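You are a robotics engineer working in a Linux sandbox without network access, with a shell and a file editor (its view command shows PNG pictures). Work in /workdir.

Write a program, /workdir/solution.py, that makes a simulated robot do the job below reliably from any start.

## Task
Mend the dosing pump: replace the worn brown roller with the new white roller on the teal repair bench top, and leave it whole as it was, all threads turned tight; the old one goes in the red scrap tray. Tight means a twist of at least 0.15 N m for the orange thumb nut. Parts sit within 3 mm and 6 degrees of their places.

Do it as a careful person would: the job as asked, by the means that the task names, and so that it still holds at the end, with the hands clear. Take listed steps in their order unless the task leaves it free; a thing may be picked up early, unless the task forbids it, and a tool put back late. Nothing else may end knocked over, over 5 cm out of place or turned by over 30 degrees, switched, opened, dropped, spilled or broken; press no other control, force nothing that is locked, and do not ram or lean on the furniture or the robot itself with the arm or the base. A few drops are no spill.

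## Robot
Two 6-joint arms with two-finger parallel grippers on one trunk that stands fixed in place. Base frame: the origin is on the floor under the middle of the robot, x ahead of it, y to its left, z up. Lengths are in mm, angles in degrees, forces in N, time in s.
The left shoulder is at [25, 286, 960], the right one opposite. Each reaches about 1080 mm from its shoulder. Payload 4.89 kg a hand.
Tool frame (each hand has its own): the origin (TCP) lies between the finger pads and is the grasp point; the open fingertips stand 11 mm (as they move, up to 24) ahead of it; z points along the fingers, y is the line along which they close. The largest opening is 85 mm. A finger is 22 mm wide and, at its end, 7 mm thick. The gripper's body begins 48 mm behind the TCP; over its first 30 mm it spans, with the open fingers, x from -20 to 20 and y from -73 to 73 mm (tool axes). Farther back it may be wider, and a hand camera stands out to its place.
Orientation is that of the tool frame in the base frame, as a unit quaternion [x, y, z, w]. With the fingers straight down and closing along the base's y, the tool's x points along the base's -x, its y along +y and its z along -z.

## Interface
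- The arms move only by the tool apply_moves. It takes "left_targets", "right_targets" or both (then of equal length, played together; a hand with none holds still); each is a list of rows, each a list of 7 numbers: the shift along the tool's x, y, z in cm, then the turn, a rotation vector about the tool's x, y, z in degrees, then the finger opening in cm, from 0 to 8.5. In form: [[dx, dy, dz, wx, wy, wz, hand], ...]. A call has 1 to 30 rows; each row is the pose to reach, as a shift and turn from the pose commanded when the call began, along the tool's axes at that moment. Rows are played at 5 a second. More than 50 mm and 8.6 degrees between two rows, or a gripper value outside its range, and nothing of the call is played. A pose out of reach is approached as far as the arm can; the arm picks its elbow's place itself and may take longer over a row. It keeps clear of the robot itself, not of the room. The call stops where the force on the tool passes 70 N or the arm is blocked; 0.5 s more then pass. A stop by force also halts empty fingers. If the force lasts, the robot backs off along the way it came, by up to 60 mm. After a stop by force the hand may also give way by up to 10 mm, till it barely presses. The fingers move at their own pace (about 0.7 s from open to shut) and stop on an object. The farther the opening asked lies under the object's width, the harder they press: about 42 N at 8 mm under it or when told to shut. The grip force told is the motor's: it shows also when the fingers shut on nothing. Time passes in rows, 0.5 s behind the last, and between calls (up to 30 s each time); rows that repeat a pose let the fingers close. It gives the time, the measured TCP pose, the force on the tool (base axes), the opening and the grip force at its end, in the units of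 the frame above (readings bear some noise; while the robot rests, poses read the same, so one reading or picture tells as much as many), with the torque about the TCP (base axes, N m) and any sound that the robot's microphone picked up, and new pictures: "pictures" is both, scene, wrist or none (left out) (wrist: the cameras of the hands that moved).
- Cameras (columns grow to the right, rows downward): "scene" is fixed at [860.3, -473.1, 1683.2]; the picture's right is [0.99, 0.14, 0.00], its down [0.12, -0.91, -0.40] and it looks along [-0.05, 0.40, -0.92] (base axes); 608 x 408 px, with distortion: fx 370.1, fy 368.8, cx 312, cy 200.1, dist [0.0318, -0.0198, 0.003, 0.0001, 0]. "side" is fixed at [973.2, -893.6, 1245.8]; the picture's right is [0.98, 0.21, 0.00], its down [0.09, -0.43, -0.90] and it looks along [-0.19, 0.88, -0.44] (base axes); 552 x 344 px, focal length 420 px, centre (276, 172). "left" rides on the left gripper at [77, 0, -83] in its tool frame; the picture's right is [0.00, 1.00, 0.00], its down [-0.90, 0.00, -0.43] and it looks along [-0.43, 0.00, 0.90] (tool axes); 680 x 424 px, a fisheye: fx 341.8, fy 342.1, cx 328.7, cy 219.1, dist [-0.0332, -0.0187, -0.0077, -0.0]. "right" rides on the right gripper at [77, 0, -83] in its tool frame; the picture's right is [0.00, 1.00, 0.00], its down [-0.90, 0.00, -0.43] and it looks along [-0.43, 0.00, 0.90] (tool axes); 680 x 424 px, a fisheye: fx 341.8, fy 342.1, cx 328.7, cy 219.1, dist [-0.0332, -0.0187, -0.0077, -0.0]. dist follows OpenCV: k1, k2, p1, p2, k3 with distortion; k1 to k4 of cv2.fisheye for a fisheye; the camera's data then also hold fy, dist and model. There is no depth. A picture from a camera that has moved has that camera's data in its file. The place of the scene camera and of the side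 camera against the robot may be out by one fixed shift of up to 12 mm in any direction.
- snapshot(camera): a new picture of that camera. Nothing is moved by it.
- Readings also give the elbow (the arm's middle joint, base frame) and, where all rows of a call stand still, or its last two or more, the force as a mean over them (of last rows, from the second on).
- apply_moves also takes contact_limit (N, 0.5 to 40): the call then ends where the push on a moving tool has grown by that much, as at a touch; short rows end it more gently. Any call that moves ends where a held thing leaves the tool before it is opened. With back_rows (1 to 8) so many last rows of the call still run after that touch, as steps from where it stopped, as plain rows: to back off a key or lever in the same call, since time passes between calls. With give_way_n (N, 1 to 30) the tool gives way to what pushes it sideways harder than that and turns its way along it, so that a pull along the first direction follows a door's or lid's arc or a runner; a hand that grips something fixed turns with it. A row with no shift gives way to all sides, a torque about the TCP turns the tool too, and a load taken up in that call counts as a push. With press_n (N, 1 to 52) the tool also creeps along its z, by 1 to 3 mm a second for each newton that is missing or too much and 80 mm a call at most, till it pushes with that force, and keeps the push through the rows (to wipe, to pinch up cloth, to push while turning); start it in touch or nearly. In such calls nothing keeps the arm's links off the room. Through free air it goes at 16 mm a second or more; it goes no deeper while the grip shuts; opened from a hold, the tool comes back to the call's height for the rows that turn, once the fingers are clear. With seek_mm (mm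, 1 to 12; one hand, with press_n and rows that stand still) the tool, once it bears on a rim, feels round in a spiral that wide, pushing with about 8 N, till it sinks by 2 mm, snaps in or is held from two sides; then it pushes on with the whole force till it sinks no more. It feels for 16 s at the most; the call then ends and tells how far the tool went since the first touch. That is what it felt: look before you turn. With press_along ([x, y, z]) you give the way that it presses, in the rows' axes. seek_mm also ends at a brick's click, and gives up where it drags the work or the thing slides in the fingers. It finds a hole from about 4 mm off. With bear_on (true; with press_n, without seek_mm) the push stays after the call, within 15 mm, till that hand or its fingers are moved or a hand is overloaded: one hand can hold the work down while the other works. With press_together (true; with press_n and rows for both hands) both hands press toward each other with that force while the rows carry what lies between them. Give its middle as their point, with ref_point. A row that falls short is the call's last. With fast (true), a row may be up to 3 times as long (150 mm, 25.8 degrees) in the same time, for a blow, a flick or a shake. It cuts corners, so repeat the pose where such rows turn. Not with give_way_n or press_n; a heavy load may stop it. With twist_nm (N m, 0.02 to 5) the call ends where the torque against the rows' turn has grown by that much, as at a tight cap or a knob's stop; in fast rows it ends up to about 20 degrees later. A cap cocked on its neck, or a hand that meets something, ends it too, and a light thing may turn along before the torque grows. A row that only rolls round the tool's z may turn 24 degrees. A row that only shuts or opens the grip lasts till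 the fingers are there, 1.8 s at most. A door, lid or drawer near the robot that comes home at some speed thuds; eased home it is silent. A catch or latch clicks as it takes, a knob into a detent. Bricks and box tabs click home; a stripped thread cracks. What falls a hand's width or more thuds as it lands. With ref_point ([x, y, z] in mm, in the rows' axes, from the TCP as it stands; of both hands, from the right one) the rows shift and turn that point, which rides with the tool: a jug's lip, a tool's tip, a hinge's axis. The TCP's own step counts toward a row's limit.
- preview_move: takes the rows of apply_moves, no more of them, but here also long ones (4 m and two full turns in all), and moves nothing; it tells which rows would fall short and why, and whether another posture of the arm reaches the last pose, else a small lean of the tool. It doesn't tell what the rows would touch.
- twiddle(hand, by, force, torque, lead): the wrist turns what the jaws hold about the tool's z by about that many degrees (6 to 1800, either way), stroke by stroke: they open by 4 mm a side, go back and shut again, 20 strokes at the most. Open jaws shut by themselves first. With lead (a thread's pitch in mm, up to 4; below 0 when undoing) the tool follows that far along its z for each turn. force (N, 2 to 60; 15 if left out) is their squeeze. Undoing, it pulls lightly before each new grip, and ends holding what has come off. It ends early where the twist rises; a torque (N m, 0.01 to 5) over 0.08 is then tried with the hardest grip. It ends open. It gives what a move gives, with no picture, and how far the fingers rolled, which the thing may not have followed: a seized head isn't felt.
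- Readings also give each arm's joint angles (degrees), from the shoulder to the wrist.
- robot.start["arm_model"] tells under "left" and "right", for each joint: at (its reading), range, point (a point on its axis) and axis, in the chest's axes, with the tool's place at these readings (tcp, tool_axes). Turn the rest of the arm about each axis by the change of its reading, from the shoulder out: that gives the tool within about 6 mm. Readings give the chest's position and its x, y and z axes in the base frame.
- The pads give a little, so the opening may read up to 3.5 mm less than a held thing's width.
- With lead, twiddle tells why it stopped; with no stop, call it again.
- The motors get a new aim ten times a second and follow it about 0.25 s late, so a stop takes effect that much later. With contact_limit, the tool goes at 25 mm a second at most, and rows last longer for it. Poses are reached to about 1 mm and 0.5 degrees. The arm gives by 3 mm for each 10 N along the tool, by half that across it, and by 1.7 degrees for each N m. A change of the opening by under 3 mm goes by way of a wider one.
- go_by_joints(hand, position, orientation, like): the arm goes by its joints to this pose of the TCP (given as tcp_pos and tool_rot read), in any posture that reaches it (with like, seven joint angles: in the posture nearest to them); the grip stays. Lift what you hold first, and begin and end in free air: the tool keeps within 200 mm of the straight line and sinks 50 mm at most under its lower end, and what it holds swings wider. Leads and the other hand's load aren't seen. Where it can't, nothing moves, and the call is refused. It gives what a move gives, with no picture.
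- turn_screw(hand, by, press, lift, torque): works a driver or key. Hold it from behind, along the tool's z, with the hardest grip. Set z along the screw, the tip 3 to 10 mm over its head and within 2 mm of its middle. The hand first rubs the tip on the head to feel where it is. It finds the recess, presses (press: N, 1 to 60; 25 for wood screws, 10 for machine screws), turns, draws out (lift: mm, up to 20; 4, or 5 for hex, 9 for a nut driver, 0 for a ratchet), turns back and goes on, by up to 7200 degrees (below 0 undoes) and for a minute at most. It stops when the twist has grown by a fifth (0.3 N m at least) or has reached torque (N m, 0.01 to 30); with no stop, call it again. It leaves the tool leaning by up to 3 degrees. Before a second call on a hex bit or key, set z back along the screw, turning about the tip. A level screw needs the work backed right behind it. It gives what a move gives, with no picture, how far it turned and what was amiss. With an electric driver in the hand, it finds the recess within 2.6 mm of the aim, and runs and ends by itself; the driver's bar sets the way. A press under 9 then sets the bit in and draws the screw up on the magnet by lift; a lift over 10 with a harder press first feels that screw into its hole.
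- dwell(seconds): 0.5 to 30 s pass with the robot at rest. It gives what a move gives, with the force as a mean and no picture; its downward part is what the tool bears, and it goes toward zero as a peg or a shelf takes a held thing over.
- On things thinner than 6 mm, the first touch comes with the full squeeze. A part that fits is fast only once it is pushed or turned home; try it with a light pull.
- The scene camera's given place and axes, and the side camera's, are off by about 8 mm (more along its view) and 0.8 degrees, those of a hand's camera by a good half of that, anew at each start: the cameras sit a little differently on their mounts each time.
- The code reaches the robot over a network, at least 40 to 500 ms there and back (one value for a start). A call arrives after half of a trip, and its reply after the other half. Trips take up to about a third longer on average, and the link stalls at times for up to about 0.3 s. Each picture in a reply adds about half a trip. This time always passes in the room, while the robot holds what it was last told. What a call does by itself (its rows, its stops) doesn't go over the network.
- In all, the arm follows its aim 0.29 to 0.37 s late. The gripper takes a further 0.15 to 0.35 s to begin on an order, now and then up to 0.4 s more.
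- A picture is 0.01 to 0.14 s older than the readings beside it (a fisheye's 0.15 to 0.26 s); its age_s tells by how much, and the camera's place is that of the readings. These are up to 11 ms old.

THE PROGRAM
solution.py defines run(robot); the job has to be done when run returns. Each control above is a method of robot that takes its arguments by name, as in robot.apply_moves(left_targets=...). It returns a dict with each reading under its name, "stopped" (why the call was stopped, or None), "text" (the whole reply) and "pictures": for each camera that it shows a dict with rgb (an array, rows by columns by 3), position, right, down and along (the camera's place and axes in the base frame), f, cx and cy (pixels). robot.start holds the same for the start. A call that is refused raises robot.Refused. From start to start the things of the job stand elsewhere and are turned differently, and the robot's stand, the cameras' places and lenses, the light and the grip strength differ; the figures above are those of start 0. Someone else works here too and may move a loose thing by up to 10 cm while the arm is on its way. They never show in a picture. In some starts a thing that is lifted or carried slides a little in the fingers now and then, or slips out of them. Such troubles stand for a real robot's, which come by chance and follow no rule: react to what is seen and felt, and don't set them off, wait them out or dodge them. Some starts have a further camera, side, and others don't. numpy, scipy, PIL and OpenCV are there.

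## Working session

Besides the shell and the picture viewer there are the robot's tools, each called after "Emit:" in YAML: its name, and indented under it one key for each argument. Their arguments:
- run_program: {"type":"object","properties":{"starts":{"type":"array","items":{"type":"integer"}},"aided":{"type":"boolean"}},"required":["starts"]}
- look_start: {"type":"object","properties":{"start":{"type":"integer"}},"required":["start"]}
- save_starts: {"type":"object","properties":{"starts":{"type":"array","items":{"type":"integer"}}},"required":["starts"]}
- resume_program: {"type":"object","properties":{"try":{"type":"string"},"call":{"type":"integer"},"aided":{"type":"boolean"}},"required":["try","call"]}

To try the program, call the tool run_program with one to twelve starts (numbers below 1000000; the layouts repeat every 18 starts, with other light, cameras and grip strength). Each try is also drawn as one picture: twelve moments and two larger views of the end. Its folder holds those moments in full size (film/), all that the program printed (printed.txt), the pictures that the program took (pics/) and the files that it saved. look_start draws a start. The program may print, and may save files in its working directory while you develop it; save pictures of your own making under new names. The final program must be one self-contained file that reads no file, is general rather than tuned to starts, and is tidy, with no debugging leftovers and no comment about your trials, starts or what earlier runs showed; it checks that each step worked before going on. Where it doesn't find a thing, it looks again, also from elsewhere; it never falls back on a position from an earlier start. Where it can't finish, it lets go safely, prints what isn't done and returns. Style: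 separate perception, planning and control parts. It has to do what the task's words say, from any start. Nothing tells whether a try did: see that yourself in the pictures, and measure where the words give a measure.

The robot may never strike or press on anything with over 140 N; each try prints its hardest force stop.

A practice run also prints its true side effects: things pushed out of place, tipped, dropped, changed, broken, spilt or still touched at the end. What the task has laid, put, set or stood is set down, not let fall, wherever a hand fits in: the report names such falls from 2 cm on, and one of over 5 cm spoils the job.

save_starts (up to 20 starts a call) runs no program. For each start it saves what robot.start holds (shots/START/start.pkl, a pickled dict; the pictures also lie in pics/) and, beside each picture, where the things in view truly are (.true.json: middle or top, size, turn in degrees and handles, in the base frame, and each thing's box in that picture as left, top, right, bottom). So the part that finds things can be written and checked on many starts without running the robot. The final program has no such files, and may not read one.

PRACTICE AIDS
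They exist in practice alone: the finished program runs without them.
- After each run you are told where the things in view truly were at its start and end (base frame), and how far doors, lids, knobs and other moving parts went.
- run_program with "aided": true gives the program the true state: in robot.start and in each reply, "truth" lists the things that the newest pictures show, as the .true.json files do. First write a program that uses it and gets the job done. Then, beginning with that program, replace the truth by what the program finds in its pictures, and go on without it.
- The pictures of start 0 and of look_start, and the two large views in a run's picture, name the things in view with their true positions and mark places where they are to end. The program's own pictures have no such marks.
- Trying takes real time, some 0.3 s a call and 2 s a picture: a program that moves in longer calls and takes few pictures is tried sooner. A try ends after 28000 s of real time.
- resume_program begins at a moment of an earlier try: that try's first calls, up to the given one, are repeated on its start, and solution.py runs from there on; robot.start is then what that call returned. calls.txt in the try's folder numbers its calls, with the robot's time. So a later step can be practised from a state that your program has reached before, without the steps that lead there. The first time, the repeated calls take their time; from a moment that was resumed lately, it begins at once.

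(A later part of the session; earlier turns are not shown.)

```bash
cd /workdir/dev && cat drill2.py mode_DISC3.py mk.sh b.sh; cat src/3_planning.py
```

```text
# ---- drop drill (development only) ----
_DR = {'armed': False, 'rng': None}
_play = Arm._play
def _play2(self, steps, **options):
    w = _STATE['worker']
    if _DR['rng'] is None: _DR['rng'] = np.random.default_rng(int(abs(sum(self.robot.start['right_tcp_pos'])) * 10 + float(self.robot.start['pictures']['scene']['rgb'].mean()) * 1000))
    rng, load = _DR['rng'], getattr(w, 'load', None)
    if load and _DR['armed'] and self.side == 'right' and not options and len(steps) > 2:
        cands = []
        for k, (a, b) in enumerate(zip([Pose(), *steps], steps)):
            for s in (0.25, 0.5, 0.75, 1):
                p = (self.pose * a.toward(b, s) * w.held).p
                if w.scene.over_pump(p, 25 if load.shape is COVER else 0) and length((p - w.scene.seat_of(load).p)[:2]) > 50: cands.append((k, a.toward(b, s)))
        if cands:
            k, last = cands[rng.integers(len(cands))]; _DR['armed'] = False
            if load.shape is COVER:
                ys = _DR.setdefault('ys', [])
                if not ys: ys += list(rng.permutation([-7, -16, -27, -38, -48, -58, -70]))
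                y = ys.pop(); k, last = min(cands, key=lambda c: abs(w.scene.pump.pose.inverse().apply((self.pose * c[1] * w.held).p)[1] - y))
            _play(self, [*steps[:k], last])
            self.opening = self.width + 6; _play(self, [Pose()]); self.opening = 0; _play(self, [Pose()])
            _log(f'INJECTED drop of {load.name} at', _r(w.scene.pump.pose.inverse().apply((self.pose * w.held).p)), 'width', self.width)
            _DR['report'] = load
            return True
    return _play(self, steps, **options)
Arm._play = _play2
_compare0 = _compare
def _compare():
    t, w, part = _STATE['truth'], _STATE['worker'], _DR.get('report')
    if t and part:
        name = next(v for k, v in _NAMES.items() if part.name.endswith(k))
        for x in t:
            if x['name'] == name:
                q = w.scene.pump.pose.inverse().apply(x['centre'])
                if name == 'white roller' and min(length((q - r.seat.p)[:2]) for r in w.scene.rollers if r is not w.scene.worn_roller) < 3 and x['tilt'] < 3: continue
                if name == 'orange thumb nut' and any(n is not part and n.pose and length(n.middle - x['centre']) < 8 for n in w.scene.nuts): continue
                print('LANDED', name, _r(q, 0), 'tilt', x['tilt'], 'yaw', round(wrapped(x['yaw'] - w.scene.pump.pose.yaw))); _DR['report'] = None
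    _compare0()
def _drill(get, cycles):
    def step(w):
        part = get(w)
        for _ in range(cycles):
            _DR['armed'] = True; w.take_off(part)
            _DR['armed'] = True; w.put_on(part)
            if _time.time() - _T0 > _BUDGET: break
    return step
_T0, _BUDGET = _time.time(), 2700
_COVER = STEPS[:3] + (('drill', _drill(lambda w: w.scene.cover, 6)),)
_DISC = STEPS[:4] + (('rotor', lambda w: w.examine_rotor(w.scene.measure_rotor)), ('drill', _drill(lambda w: w.scene.disc, 6)))
_ROLLER = STEPS[:5] + (('rotor', lambda w: w.examine_rotor(w.scene.identify_worn_roller)), ('drill', _drill(lambda w: w.scene.worn_roller, 6)))
_WHITE = STEPS[:6] + (('first', lambda w: (_DR.update(armed=True), w.put_on(w.scene.new_roller))), ('drill', _drill(lambda w: w.scene.new_roller, 6)))

def _disc3(w):
    d = w.scene.disc
    for kind in ('edge', 'drop', 'drop', 'drop', 'drop', 'drop', 'drop'):
        _DR['armed'] = kind == 'drop'; w.take_off(d)
        if kind == 'edge':
            try:
                planner = w.planner(without=d)
                w.take(d, *planner.grasp(d, partial(planner.on_bench, tilt=95))); _DR['report'] = d; w.park(95)
            except (Setback, TypeError) as e: print('set-up failed', e)
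        print('--', kind, 'upturned' if d.shape is UPTURNED_DISC else 'knob up', d.pose and round(d.pose.tilt))
        w.put_on(d); print('   back on')
        if _time.time() - _T0 > 1700: break
STEPS = STEPS[:4] + (('rotor', lambda w: w.examine_rotor(w.scene.measure_rotor)), ('drill', _disc3))
#!/bin/sh
# mk.sh [extra files]: builds solution.py with the logging harness
cd /workdir/dev; ./b.sh; cat main.py harness.py "$@" > /workdir/solution.py
#!/bin/sh
cd /workdir/dev; cat src/[1-5]_*.py > main.py
# ======================================================================================================================
# Planning: what the arm reaches, and grips, places and paths that keep the hand clear
# ======================================================================================================================

LEANS = (0, 22, 12, 30, -15, -30, -45, -60)
LOWEST_LEAN, HIGHEST_LEAN = -66, 31
WRIST_RANGE = 168
CARRY_HEIGHT, TRAVEL_MARGIN = 36, 12
DRAG_OPENING = 40
# Where each part waits if there is room, in the pump's frame.
PARKING = {'left thumb nut': (-130, -40, 0), 'right thumb nut': (105, -110, 0),
           'cover': (0, -140, 0), 'rotor disc': (-125, -125, 0)}
SPARE_PARKING = (-140, 20, 0)
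# Views for calibration: heading against the way out from the shoulder, lean, and shift outward and to the left.
CALIBRATION_VIEWS = ((0, 22, 0, 0), (0, 0, -45, 0), (90, 0, 0, 30), (90, -30, -15, 0),
                     (-90, -30, -15, 0), (-90, 0, 0, -30), (-160, 0, -40, 0))


class Kinematics:
    """The arm in closed form: a pan joint, two links in one plane and a wrist of three joints."""

    def __init__(self, start, side):
        chest = Pose(start['chest position'], np.array(start['chest axes']).T)
        model = start['arm_model'][side]
        point, axis, tcp = chest.apply(model['point']), np.array(model['axis']) @ chest.R.T, chest.apply(model['tcp'])
        self.shoulder = point[0]
        self.span = sum(length(np.cross(point[b] - point[a], axis[1])) for a, b in ((1, 3), (3, 4)))
        self.offset = (point[5] - point[0]) @ axis[1]
        self.wrist_link, self.hand_link = (abs((tcp - point[5]) @ axis[joint]) for joint in (5, 6))

    def outward(self, point):
        return bearing(point - self.shoulder)

    def _wrist(self, p, fingers):
        """The first wrist joint in the arm's plane, and the way from it to the tool's axis."""
        centre = p - self.hand_link * fingers
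        pan = self.outward(centre) - np.degrees(np.arcsin(self.offset / max(length((centre - self.shoulder)[:2]), 200)))
        normal = turned(Z, pan) @ Y
        link = unit(np.cross(fingers, normal))
        return centre - self.offset * normal - self.wrist_link * link, link

    def roll(self, tool):
        """The angle of the last joint."""
        return bearing(self._wrist(tool.p, tool.axis)[1] @ tool.R * (-1, 1, 1))

    def with_roll(self, p, fingers, roll):
        link = self._wrist(p, fingers)[1]
        return Pose(p, np.array([-link, np.cross(link, fingers), fingers]).T @ turned(Z, roll))

    def reaches(self, tool, level):
        wrist = self._wrist(tool.p, tool.axis)[0]
        return (300 < length(wrist - self.shoulder) < self.span - 7 and wrist[2] > level + 135
                and abs(self.roll(tool)) <= WRIST_RANGE + 3)


class Relief:
    """The height of whatever stands on the bench, millimetre by millimetre, without the part that is to be taken."""

    def __init__(self, scene, without=None):
        bench = scene.bench
        self.level, self.corner = bench.level, bench.corner
        things = [thing for thing in (scene.pump, scene.tray, *scene.parts) if thing.pose]
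        for thing in things:
            bench.account_for(thing)
        solids = scene.solids([thing for thing in things if thing is not without])
        solids += [scene.pump.pose.spun(scene.disc.seat.yaw).apply(pin) for pin in PIN_SOLIDS]
        known = np.zeros((bench.SIZE, bench.SIZE), np.float32)
        for solid in sorted(solids, key=lambda solid: solid[:, 2].max()):
            cv2.fillConvexPoly(known, bench.footprint(solid), float(solid[:, 2].max()))
        self._maps = {0: np.maximum(known, bench.strange_heights())}

    def _cells(self, points):
        return tuple(np.clip(np.round(points[:, :2] - self.corner), 0, Bench.SIZE - 1).astype(int).T[::-1])

    def height(self, points, spread):
        """The greatest height within the spread of each point."""
        if spread not in self._maps:
            disc = cv2.getStructuringElement(cv2.MORPH_ELLIPSE, (2 * spread + 1,) * 2)
            self._maps[spread] = cv2.dilate(self._maps[0], disc)
        return self._maps[spread][self._cells(points)]

    @cached_property
    def _clearances(self):
        return cv2.distanceTransform(np.uint8(self._maps[0] < self.level + 1), cv2.DIST_L2, 5)

    def clearance(self, points):
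        """How far the bench is bare around each point."""
        return self._clearances[self._cells(points)]

    def gap(self, points, spread):
        return (points[:, 2] - self.height(points, spread)).min()

    def has_room(self, tool, openings):
        """Whether the hand fits at that pose, and so anywhere straight above it, at each of the openings."""
        return (all(self.gap(tool.apply(np.vstack(finger_solids(round(opening)))), 1) >= 1 for opening in openings)
                and self.gap(tool.apply(HAND_BODY), 8) >= 6)

    def rise_to_travel(self, tool, carried):
        """How far the hand, with the solids that it carries, has to rise from that pose to move about freely."""
        points = tool.apply(np.vstack([HAND_BODY, *carried]))
        return max(0, TRAVEL_MARGIN - self.gap(points, 12), self.level + CARRY_HEIGHT - points[:, 2].min())


class Planner:
    """Plans for the scene as it stands. A grip is given as "held", the part's pose in the tool frame."""

    def __init__(self, kinematics, scene, without=None):
        self.kinematics, self.relief = kinematics, Relief(scene, without)
        self.pump, self.tray = scene.pump.pose, scene.tray.pose

    def headings(self, favourite=None, step=15):
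        favourite = self.pump.yaw + 90 if favourite is None else favourite
        return [favourite + turn for turn in sorted(range(step - 180, 181, step), key=abs)]

    def can_work_at(self, tool, openings, rise=30):
        return (all(self.kinematics.reaches(tool.raised(height), self.relief.level) for height in (0, rise))
                and self.relief.has_room(tool, openings))

    def path(self, start, goal, carried, stride):
        """Poses that lead up, across just clear of everything, and down to the goal, within the wrist's range."""
        roll, shift, tip = self.kinematics.roll(start), goal.p - start.p, goal.axis - start.axis
        turn = self.kinematics.roll(goal) - roll
        steps = max(length(shift[:2]) / stride, (abs(turn) + angle_between(start.axis, goal.axis)) / 7)
        if steps < 0.3:
            return [goal]
        poses = [self.kinematics.with_roll(start.p + share * shift, unit(start.axis + share * tip), roll + share * turn)
                 for share in np.linspace(0, 1, 2 + int(steps))]
        rises = ndimage.maximum_filter1d([self.relief.rise_to_travel(pose, carried) for pose in poses], 3)
        return [pose.raised(rise) for pose, rise in zip(poses, rises)] + [goal]

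    def viewpoints(self, point, distance):
        """Up to two poses from which the camera sees the point from clearly different sides."""
        found = []
        for lean, heading in itertools.product((0, 20, 30), self.headings()):
            R = pointing_down(heading, lean)
            tool = Pose(point - distance * R[:, 2], R)
            tool = tool.raised(self.relief.rise_to_travel(tool, finger_solids(FULL_OPENING)))
            sight = unit(point - tool.apply(HAND_CAMERA))
            if (tool.p[2] < point[2] + distance + 70 and self.kinematics.reaches(tool, self.relief.level)
                    and all(angle_between(sight, other) > 28 for _, other in found)):
                found.append((tool, sight))
            if len(found) == 2:
                break
        return [tool for tool, _ in found]

    def calibration_poses(self):
        """Poses over the pump with the hand turned and leaned in many ways."""
        top, outward = self.pump.p + (NUT_SEAT + NUT_TOP) * Z, self.kinematics.outward(self.pump.p)
        tools = [Pose(top + turned(Z, outward) @ (out, left, 0), pointing_down(outward + heading, lean)) * Pose(-62 * Z)
                 for heading, lean, out, left in CALIBRATION_VIEWS]
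        return [tool for tool in tools if self.kinematics.reaches(tool, self.relief.level)]

    def ring_of_stations(self):
        """Points to look at, in order to see the bench all round the pump."""
        return [self.pump.apply(turned(Z, angle) @ X * radius + 10 * Z)
                for radius in (170, 330) for angle in (-90, -150, -30, 180, 0)]

    def grasp(self, part, next_place):
        """A tool pose and opening to take the part so that next_place(part, held) has an answer, or None."""
        steep_disc = part.shape is DISC and part.pose.tilt > 45
        for lean, spare in itertools.product(sorted(LEANS, reverse=True) if steep_disc else LEANS, (16, 9)):
            for tool in itertools.islice(self._grips(part, lean, spare), 3 if part.pose.tilt < 5 else 80):
                if next_place(part, tool.inverse() * part.pose):
                    return tool, part.shape.width + spare
        return None

    def _grips(self, part, lean, spare):
        """Tool poses at that lean which hold the part well and have room, the most central grips first."""
        shape, pose = part.shape, part.pose
        attitudes, band_middle = self._attitudes(part, lean), pose.apply(np.mean(shape.band) * Z)
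        for deeper, aside in itertools.product((0, -2, 3, -3.5, -5, -6), (0, 4, -4, 7, -7, 9, -9, 11, -11)):
            for R in attitudes:
                tool = Pose(band_middle - R @ (aside, 0, fingertip(shape.width) - shape.depth - deeper), R)
                if (self._holds_well(shape, tool.inverse() * pose)
                        and (shape is not DISC or self._clears_plate(pose, tool))
                        and self.can_work_at(tool, (shape.width + spare, shape.width), shape.entry + 10)):
                    yield tool
                    if not 5 <= pose.tilt <= 175:
                        break

    @staticmethod
    def righting_tilts(part):
        """The tilts, best first, at which one turn of the hand can leave a fallen part on its way to upright."""
        if part.shape is UPTURNED_DISC:
            # From the first it tips over onto its plate; at the second it rests on its rim and knob.
            return [120, 38]
        return [tilt for tilt in (0, 20, 90, 100) if 15 < part.pose.tilt - tilt < HIGHEST_LEAN - LOWEST_LEAN]

    def pinch(self, part):
        """A tool pose and opening for any grip at all on the top of a part that is hemmed in, or None."""
        points = part.pose.apply(part.shape.points)
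        for depth, spare in itertools.product((12, 9, 6), (9, 5)):
            level = points[:, 2].max() - depth
            top = points[points[:, 2] > level]
            middle = np.r_[top.mean(0)[:2], level]
            spans = {heading: (top - middle) @ pointing_down(heading)[:, 1] for heading in self.headings()}
            narrowest_first = sorted(spans, key=lambda heading: np.ptp(spans[heading]) // 3)
            for lean, aside, heading in itertools.product(LEANS[:6], (0, 5, -5, 10, -10, 14, -14), narrowest_first):
                R, width = pointing_down(heading, lean), np.ptp(spans[heading])
                tool = Pose(middle - R @ (aside, width / 2 - spans[heading].max(), fingertip(width)), R)
                if width + spare < FULL_OPENING and self.can_work_at(tool, (width + spare, width)):
                    return tool, width + spare
        return None

    def drag(self, part):
        """A tool pose with the fingertips on the cover, and a shift that takes it out into the open; or None."""
        points = part.pose.apply(part.shape.points)
        if part.shape is not COVER or part.pose.tilt > 35 or points[:, 2].min() > self.relief.level + 6:
            return None
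        shifts = sorted(block((-60, 60), (-60, 60), (0, 0), step=8), key=length)
        shift = max(shifts, key=lambda shift: min(self.relief.clearance(points + shift).min(), 25))
        top = part.pose.apply(2 * part.shape.middle) + fingertip(DRAG_OPENING) * Z
        for heading in (part.pose.yaw + 90, part.pose.yaw - 90):
            tools = [Pose(point, pointing_down(heading)) for point in (top, top + shift)]
            if all(self.can_work_at(tool, [DRAG_OPENING]) for tool in tools):
                return tools[0], shift
        return None

    def _attitudes(self, part, lean):
        """Tool axes whose fingers close across the part."""
        shape, pose = part.shape, part.pose
        if shape is COVER:
            across = [pose.R[:, 1], -pose.R[:, 1]]
        elif 5 <= pose.tilt <= 175:
            across = [side * unit(np.cross(pose.axis, Z)) for side in (1, -1)]
        else:
            hole_in_view = [pose.yaw + angle + 180 for angle in PIN_ANGLES] if shape is DISC else []
            return [pointing_down(heading, lean) for heading in hole_in_view + self.headings()]
        attitudes = [pointing_down(bearing(line) - 90, lean) for line in across]
        return sorted((swing(R[:, 1], line) @ R for R, line in zip(attitudes, across)),
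                      key=lambda R: abs(self.kinematics.roll(Pose(pose.p, R))))

    @staticmethod
    def _holds_well(shape, held):
        """Whether enough of the part's band lies between the pads."""
        x, _, z = held.apply(np.outer(np.linspace(*shape.band, 20), Z)).T
        share = np.mean((np.abs(x) < PAD_HALF_WIDTH - 0.5) & (z < fingertip(shape.width) - 0.5))
        return share * np.ptp(shape.band) >= min(0.6 * np.ptp(shape.band), 9)

    @staticmethod
    def _clears_plate(disc, tool):
        """Whether the pads can come straight down round the disc's knob without meeting its plate."""
        pad = finger_solids(DISC.width)[0]
        way = disc.inverse().apply(np.vstack([tool.raised(height).apply(pad) for height in (0, 10, 20, 30)]))
        return not ((length(way[:, :2]) < PLATE_RADIUS + 2) & (way[:, 2] < PLATE_TOP - 0.5)).any()

    def on_seat(self, part, held, slack=0):
        """The tool pose that has the held part on its seat, or None. The fingers may lack slack mm of headroom."""
        shape, seat = part.shape, self.pump * part.seat
        off_centre = angle_between(held.axis, -Z) > 2.5 or length(held.apply(NUT_TOP * Z)[:2]) > 1.5
        if shape is UPTURNED_DISC or (shape is NUT and off_centre):
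            return None
        tools = [seat.spun(spin) * held.inverse() for spin in range(0, 360, shape.symmetry or 10)]
        if shape is NUT:
            # This leaves the wrist a full stroke for starting the thread.
            tools.sort(key=lambda tool: abs(self.kinematics.roll(tool) + WRIST_RANGE - 5))
        elif not shape.symmetry:
            tools.sort(key=lambda tool: angle_between(np.cross(tool.R[:, 1], Z), (self.pump.p - seat.p) * (1, 1, 0)))
        openings = (shape.width + 8, shape.width)
        return next((tool for tool in tools if tool.axis[2] < -0.85
                     and self.can_work_at(tool.raised(slack), openings, shape.entry + 15 - slack)), None)

    def on_bench(self, part, held, tilt=0):
        """A tool pose that sets the held part down on bare bench at that tilt (None: at any), or None."""
        shape, level, wish = part.shape, self.relief.level, self.pump.apply(PARKING.get(part.name, SPARE_PARKING))
        around = block((-200, 200), (-200, 200), (0, 0), step=15)
        spots = wish + around[np.argsort(length(around))]
        spots = spots[self.relief.clearance(spots) > 44][:200]
        headings = self.headings(self.pump.yaw, 90) if shape is COVER else self.headings(step=30)
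        for lean in self._leans(shape, held, tilt):
            attitudes = [pointing_down(heading, lean) for heading in headings]
            choices = list(itertools.product(spots, attitudes))
            if tilt != 0:
                # A part that lies is easiest to right when its top faces the robot.
                outward = turned(Z, self.kinematics.outward(wish)) @ X
                top = -held.axis if shape is UPTURNED_DISC else held.axis
                choices.sort(key=lambda choice: round(choice[1] @ top @ outward, 1))
            for spot, R in choices:
                tool = self._standing(shape, held, R, spot, level)
                if (self.can_work_at(tool, (shape.width + 16, shape.width), 60)
                        and self.relief.clearance((tool * held).apply(shape.points)).min() > 22):
                    return tool
        return None

    def in_tray(self, part, held, tilts=(0, 90, None)):
        """A tool pose that sets the held part down on the tray's floor at one of the tilts, or None."""
        shape, floor = part.shape, self.tray.p[2] + TRAY_FLOOR
        inside = block((-36, 36), (-22, 22), (0, 0), step=12)
        spots = self.tray.apply(inside[np.argsort(length(inside))])
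        headings = self.headings(self.kinematics.outward(self.tray.p), step=30)
        leans = [lean for tilt in tilts for lean in self._leans(shape, held, tilt)]
        for lean, spot, heading in itertools.product(leans, spots, headings):
            tool = self._standing(shape, held, pointing_down(heading, lean), spot, floor)
            if self.can_work_at(tool, (shape.width + 12,), 45):
                return tool
        return None

    def _leans(self, shape, held, tilt):
        """The leans of the tool that give the held part that tilt and let it meet the ground before the fingers do."""
        upright = np.degrees(np.arctan2(-held.axis[0], -held.axis[2]))
        fingers = np.vstack(finger_solids(round(shape.width)))
        period = 180 if shape.reversible else 360
        leans = LEANS if tilt is None else {round(wrapped(upright + side * tilt, period), 1) for side in (1, -1)}
        return [lean for lean in leans if LOWEST_LEAN <= lean <= HIGHEST_LEAN
                and self._standing(shape, held, pointing_down(0, lean), np.zeros(3), 0).apply(fingers)[:, 2].min() >= 1]

    @staticmethod
    def _standing(shape, held, R, spot, level):
        """The tool pose with axes R that has the part's middle over the spot and its lowest point on the level."""
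        placed = Pose(R=R) * held
        return Pose([*(spot - placed.apply(shape.middle))[:2], level - placed.apply(shape.points)[:, 2].min()], R)
```

```bash
cd /workdir && sed -n 270,295p runs/034_start5009/log.txt | cut -c1-420; echo; cat dev/harness.py; ls runs/034_start5009 | head -20; sed -n 158,170p runs/034_start5009/calls.txt | cut -c1-300
```

```text
158 snapshot right
  > confirm rotor disc 
    match (205, 250) 0.98
  < confirm True cpu 0.0
  > lift 11
      ~ HELD rotor disc err [-1.3, -1.8, -0.1] yaw -1.3 tilt 0.0/0 | pump [886.3, -150.3, 739.9] -45.04 bias [0.13, 0.24, -0.74]
159 t=365.1 apply (3, [-0.55, -0.0, -0.95, 0.0, 0.0, 0.0, 0.0]) {'contact_limit': 8} -> [711.4, -164.7, 783.8] J7 -34.3 w 17.9 F [0.3, -0.4, 0.2] T [0.05, 0.0, 0.0] 
  > park 95
160 t=371.5 apply (25, [0.5, 20.18, -1.46, 30.57, 71.5, -97.12, 0.0])  -> [566.9, -23.8, 793.8] J7 -88.3 w 17.9 F [-0.1, -0.1, -0.8] T [0.04, -0.01, -0.02] 
  > lower [567.3, -22.7, 770.6]
161 t=373.6 apply (5, [-1.59, -0.09, 0.71, 0.0, 0.0, 0.0, 0.0]) {'contact_limit': 3} -> [567.4, -21.6, 776.4] J7 -88.1 w 17.9 F [-0.4, -0.3, -1.0] T [-0.01, 0.05, 0.02] 
162 t=375.7 apply (13, [-1.32, 0.11, 0.71, 0.0, 0.0, 0.0, 0.0]) {'contact_limit': 2.5} -> [567.4, -21.8, 772.8] J7 -88.1 w 17.9 F [0.1, -0.9, -0.2] T [-0.01, -0.02, 0.03] STOP stopped in row 6 (right hand): the force on the tool changed by as much as was asked; the commanded pose now l
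  < lower 1.4479024254194428 cpu 0.0
  > release
163 t=377.3 apply (1, [0.0, 0.0, 0.0, 0.0, 0.0, 0.0, 2.99])  -> [567.4, -21.8, 772.8] J7 -88.1 w 29.8 F [-0.6, 0.5, -0.7] T [-0.01, 0.02, -0.03] 
164 t=379.0 apply (3, [2.72, -0.0, -1.27, 0.0, 0.0, 0.0, 2.99])  -> [567.4, -21.8, 802.8] J7 -88.2 w 29.8 F [0.5, -0.7, -0.8] T [0.01, 0.0, 0.02] 
  > search rotor disc
165 t=382.2 apply (21, [3.19, -0.01, 2.15, -50.47, -50.52, 79.24, 8.5])  -> [668.9, 2.9, 815.0] J7 -53.1 w 79.5 F [5.7, 0.4, -9.0] T [-0.09, -1.4, -0.22] STOP stopped in row 1 (right hand): the force on the tool passed its limit at 219 N (the readings are from after th
166 t=384.8 apply (1, [1.59, -2.51, -0.38, 0.0, 0.0, 0.0, 8.5])  -> [674.5, 9.9, 844.8] J7 -54.5 w 85.2 F [-0.4, -0.3, -0.7] T [0.0, -0.02, 0.04] 
167 t=389.8 apply (19, [7.18, 7.05, -2.04, -79.07, -19.09, 26.48, 8.5])  -> [589.3, -42.1, 821.9] J7 -19.4 w 85.2 F [0.1, 0.7, -0.2] T [0.0, 0.02, 0.0] 
168 t=391.6 apply (3, [0.11, -0.32, -0.06, -2.32, -0.09, -1.16, 8.5])  -> [590.8, -45.5, 823.4] J7 -21.8 w 85.2 F [0.1, 1.1, -0.2] T [-0.03, 0.02, 0.01] 
169 t=393.0 dwell  {'seconds': 0.5} -> [590.8, -45.5, 823.4] J7 -21.7 w 85.2 F [0.1, -0.6, -0.1] T [0.01, 0.04, -0.02] 
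170 snapshot right
## 170 t=393.0 LANDED blue rotor disc [-307.0, -116.0, 10.0] tilt 180 yaw -157
      ~  | pump [886.3, -150.3, 739.9] -45.04 bias [0.14, 0.23, -0.74]
171 t=397.5 apply (13, [-0.02, 0.03, 0.08, 0.18, 0.21, 75.07, 8.5])  -> [590.9, -45.6, 822.5] J7 53.3 w 85.2 F [-0.3, -0.6, 0.8] T [0.03, 0.0, 0.0] 



# ---- development harness ----
import pickle as _pickle, time as _time, functools as _ft, traceback as _tb
_LOG = []
_STATE = {'n': 0, 'truth': None, 'worker': None, 't': 0}
def _log(*a):
    with open('log.txt', 'a') as f: print(*a, file=f)
def _r(v, n=1): return np.round(np.asarray(v, float), n).tolist()
_print = print
def print(*a, **k):
    _print(*a, **k) if not k and not str(a[0]).startswith('Next') else _print(*a, **k) if k else None
    if str(a[0]).startswith('Stopped'): _log(_tb.format_exc()[-1500:])
    if not k: _log('##', _STATE['n'], f"t={_STATE['t']}", *a)
_NAMES = {'thumb nut': 'orange thumb nut', 'cover': 'clear pump cover', 'rotor disc': 'blue rotor disc', 'worn roller': 'worn brown roller', 'white roller': 'white roller'}
def _compare():
    w, t = _STATE['worker'], _STATE['truth']
    if not t or not w or not w.scene: return
    _STATE['truth'] = None
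    out = []
    for part in w.scene.parts:
        pose = w.arm.pose * w.held if part is w.load else part.pose
        name = next((v for k, v in _NAMES.items() if part.name.endswith(k)), None)
        c = [x for x in t if x['name'] == name]
        if pose is None or not c: continue
        mid = pose.apply(part.shape.middle + (0.5 * Z if part.shape is NUT else 0))
        x = min(c, key=lambda x: length(mid - x['centre']))
        if length(mid - x['centre']) > 60 or (part is not w.load and length((mid - w.arm.pose.p)[:2]) > 45): continue
        out.append(f"{'HELD ' if part is w.load else ''}{part.name} err {_r(mid - x['centre'])} yaw {wrapped(pose.yaw - x['yaw'], part.shape.symmetry or 1e-3):.1f} tilt {pose.tilt:.1f}/{x['tilt']}")
    _log('      ~', '; '.join(out), '| pump', _r(w.scene.pump.pose.p), round(w.scene.pump.pose.yaw, 2), 'bias', _r(w.arm.bias, 2))
class _Proxy:
    def __init__(s, robot): s._robot, s.start, s.Refused = robot, robot.start, robot.Refused
    def __getattr__(s, name):
        def call(**kw):
            if name != 'snapshot': _compare()
            _HOOK(s, name, kw)
            _STATE['n'] += 1
            opts = {k: (_r(v, 2) if k == 'press_along' else v) for k, v in kw.items() if not k.endswith('targets')}
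            rows = kw.get('right_targets') or kw.get('left_targets')
            try: r = getattr(s._robot, name)(**kw)
            except s.Refused as e:
                _log(_STATE['n'], 'REFUSED', name, e, rows and _r(rows, 2)); raise
            if name == 'snapshot':
                t = r.get('truth'); _STATE['truth'] = t['things'] if isinstance(t, dict) else t
                _STATE['pics'] = _STATE.get('pics', 0) + 1
                pic = dict(r['pictures'][kw['camera']]); pic['rgb'] = cv2.imencode('.png', pic['rgb'])[1]
                w = _STATE['worker']
                _pickle.dump(dict(tag=kw['camera'], pic=pic, truth=_STATE['truth'], p=w.arm.pose.p, R=w.arm.pose.R, w=w.arm.width, mount=w.mount, pump=w.scene and (w.scene.pump.pose.p, w.scene.pump.pose.R)), open(f"s{_STATE['n']:03d}_{kw['camera']}.pkl", 'wb'))
                _log(_STATE['n'], 'snapshot', kw['camera'])
            else:
                _STATE['t'] = r['t']
                _log(_STATE['n'], f"t={r['t']}", name[:5], (len(rows), _r(rows[-1], 2)) if rows else '', opts or '', '->', r['right_tcp_pos'], 'J7', r['right_joint angles'][-1], 'w', r['right_width'], 'F', r['right_contact_force'], 'T', r['right_torque'], ('STOP ' + r['stopped'][:110]) if r['stopped'] else '', *[l[:200] for l in r['text'].split('\n') if l.startswith(('sound', 'heard', 'note', 'seek'))])
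            return r
        return call
def _HOOK(proxy, name, kw): pass
def _traced(cls, name):
    f = getattr(cls, name)
    @_ft.wraps(f)
    def g(self, *a, **k):
        _log('  >', name, *[getattr(x, 'name', None) or (_r(x.p) if isinstance(x, Pose) else round(x, 2) if isinstance(x, (int, float)) else '') for x in a])
        t0 = _time.process_time(); out = f(self, *a, **k)
        if name in ('grasp', 'pinch', 'drag', 'lower', 'recognise', 'confirm', 'track_pump', 'twist', 'insert', 'find_tray', 'pull_tight', 'comes_off', 'find_pump', 'height_above_seat'):
            _log('  <', name, (_r(out.p), _r(out.axis, 2)) if isinstance(out, Pose) else (_r(out[0].p), _r(out[0].axis, 2), _r(out[1])) if isinstance(out, tuple) else out, f'cpu {_time.process_time() - t0:.1f}')
        return out
    setattr(cls, name, g)
for _c, _ns in ((Worker, 'search take park insert lift lower release stroke reach_round pull_tight press_home check_grip take_off put_on scrap_worn_roller comes_off start_thread check_seated height_above_seat'), (Planner, 'grasp pinch drag'), (Scene, 'recognise confirm track_pump find_tray find_pump'), (Arm, 'twist')):
    for _n in _ns.split():
        if hasattr(_c, _n): _traced(_c, _n)
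_calibrate, _in_hand, _match = calibrate, in_hand, match
def calibrate(*a):
    out = _calibrate(*a); _log('  calibrate', len(a[0]), _r(out[0], 2), _r(out[1].p, 2), round(out[1].yaw, 2), round(out[2], 2)); _print('cal', _r(out[0], 2), _r(out[1].p, 2), round(out[1].yaw, 2), round(out[2], 2)); return out
def in_hand(shape, held, tool, view):
    out = _in_hand(shape, held, tool, view); _log('    in_hand', _r(out[0].p - held.p), _r(rotation_vector(out[0].R @ held.R.T))); return out
def match(*a):
    out = _match(*a); _log('    match', a[0].colour.hues, round(out, 2)); return out
_init, _run = Worker.__init__, run
def _init2(self, robot): _STATE['worker'] = self; _init(self, robot)
Worker.__init__ = _init2
def run(robot):
    t0 = _time.time()
    try: _run(_Proxy(robot))
    except Exception: _log(_tb.format_exc()); _print(_tb.format_exc()[-900:])
    _print('calls', _STATE['n'], 'pics', _STATE.get('pics'), 'sim', _STATE['t'], 'wall', round(_time.time() - t0), 'cpu', round(_time.process_time()))
calls.txt
film
film.png
log.txt
pics
printed.txt
s002_scene.pkl
s005_right.pkl
s008_right.pkl
s011_right.pkl
s014_right.pkl
s017_right.pkl
s021_right.pkl
s024_right.pkl
s027_right.pkl
s030_right.pkl
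s033_right.pkl
s036_right.pkl
s074_right.pkl
s078_right.pkl
158 363.2 s snapshot
159 365.1 s apply_moves
160 371.5 s apply_moves
161 373.6 s apply_moves
162 375.7 s apply_moves
163 377.3 s apply_moves
164 379.0 s apply_moves
165 382.2 s apply_moves
166 384.8 s apply_moves
167 389.8 s apply_moves
168 391.6 s apply_moves
169 393.0 s dwell
170 393.4 s snapshot
```

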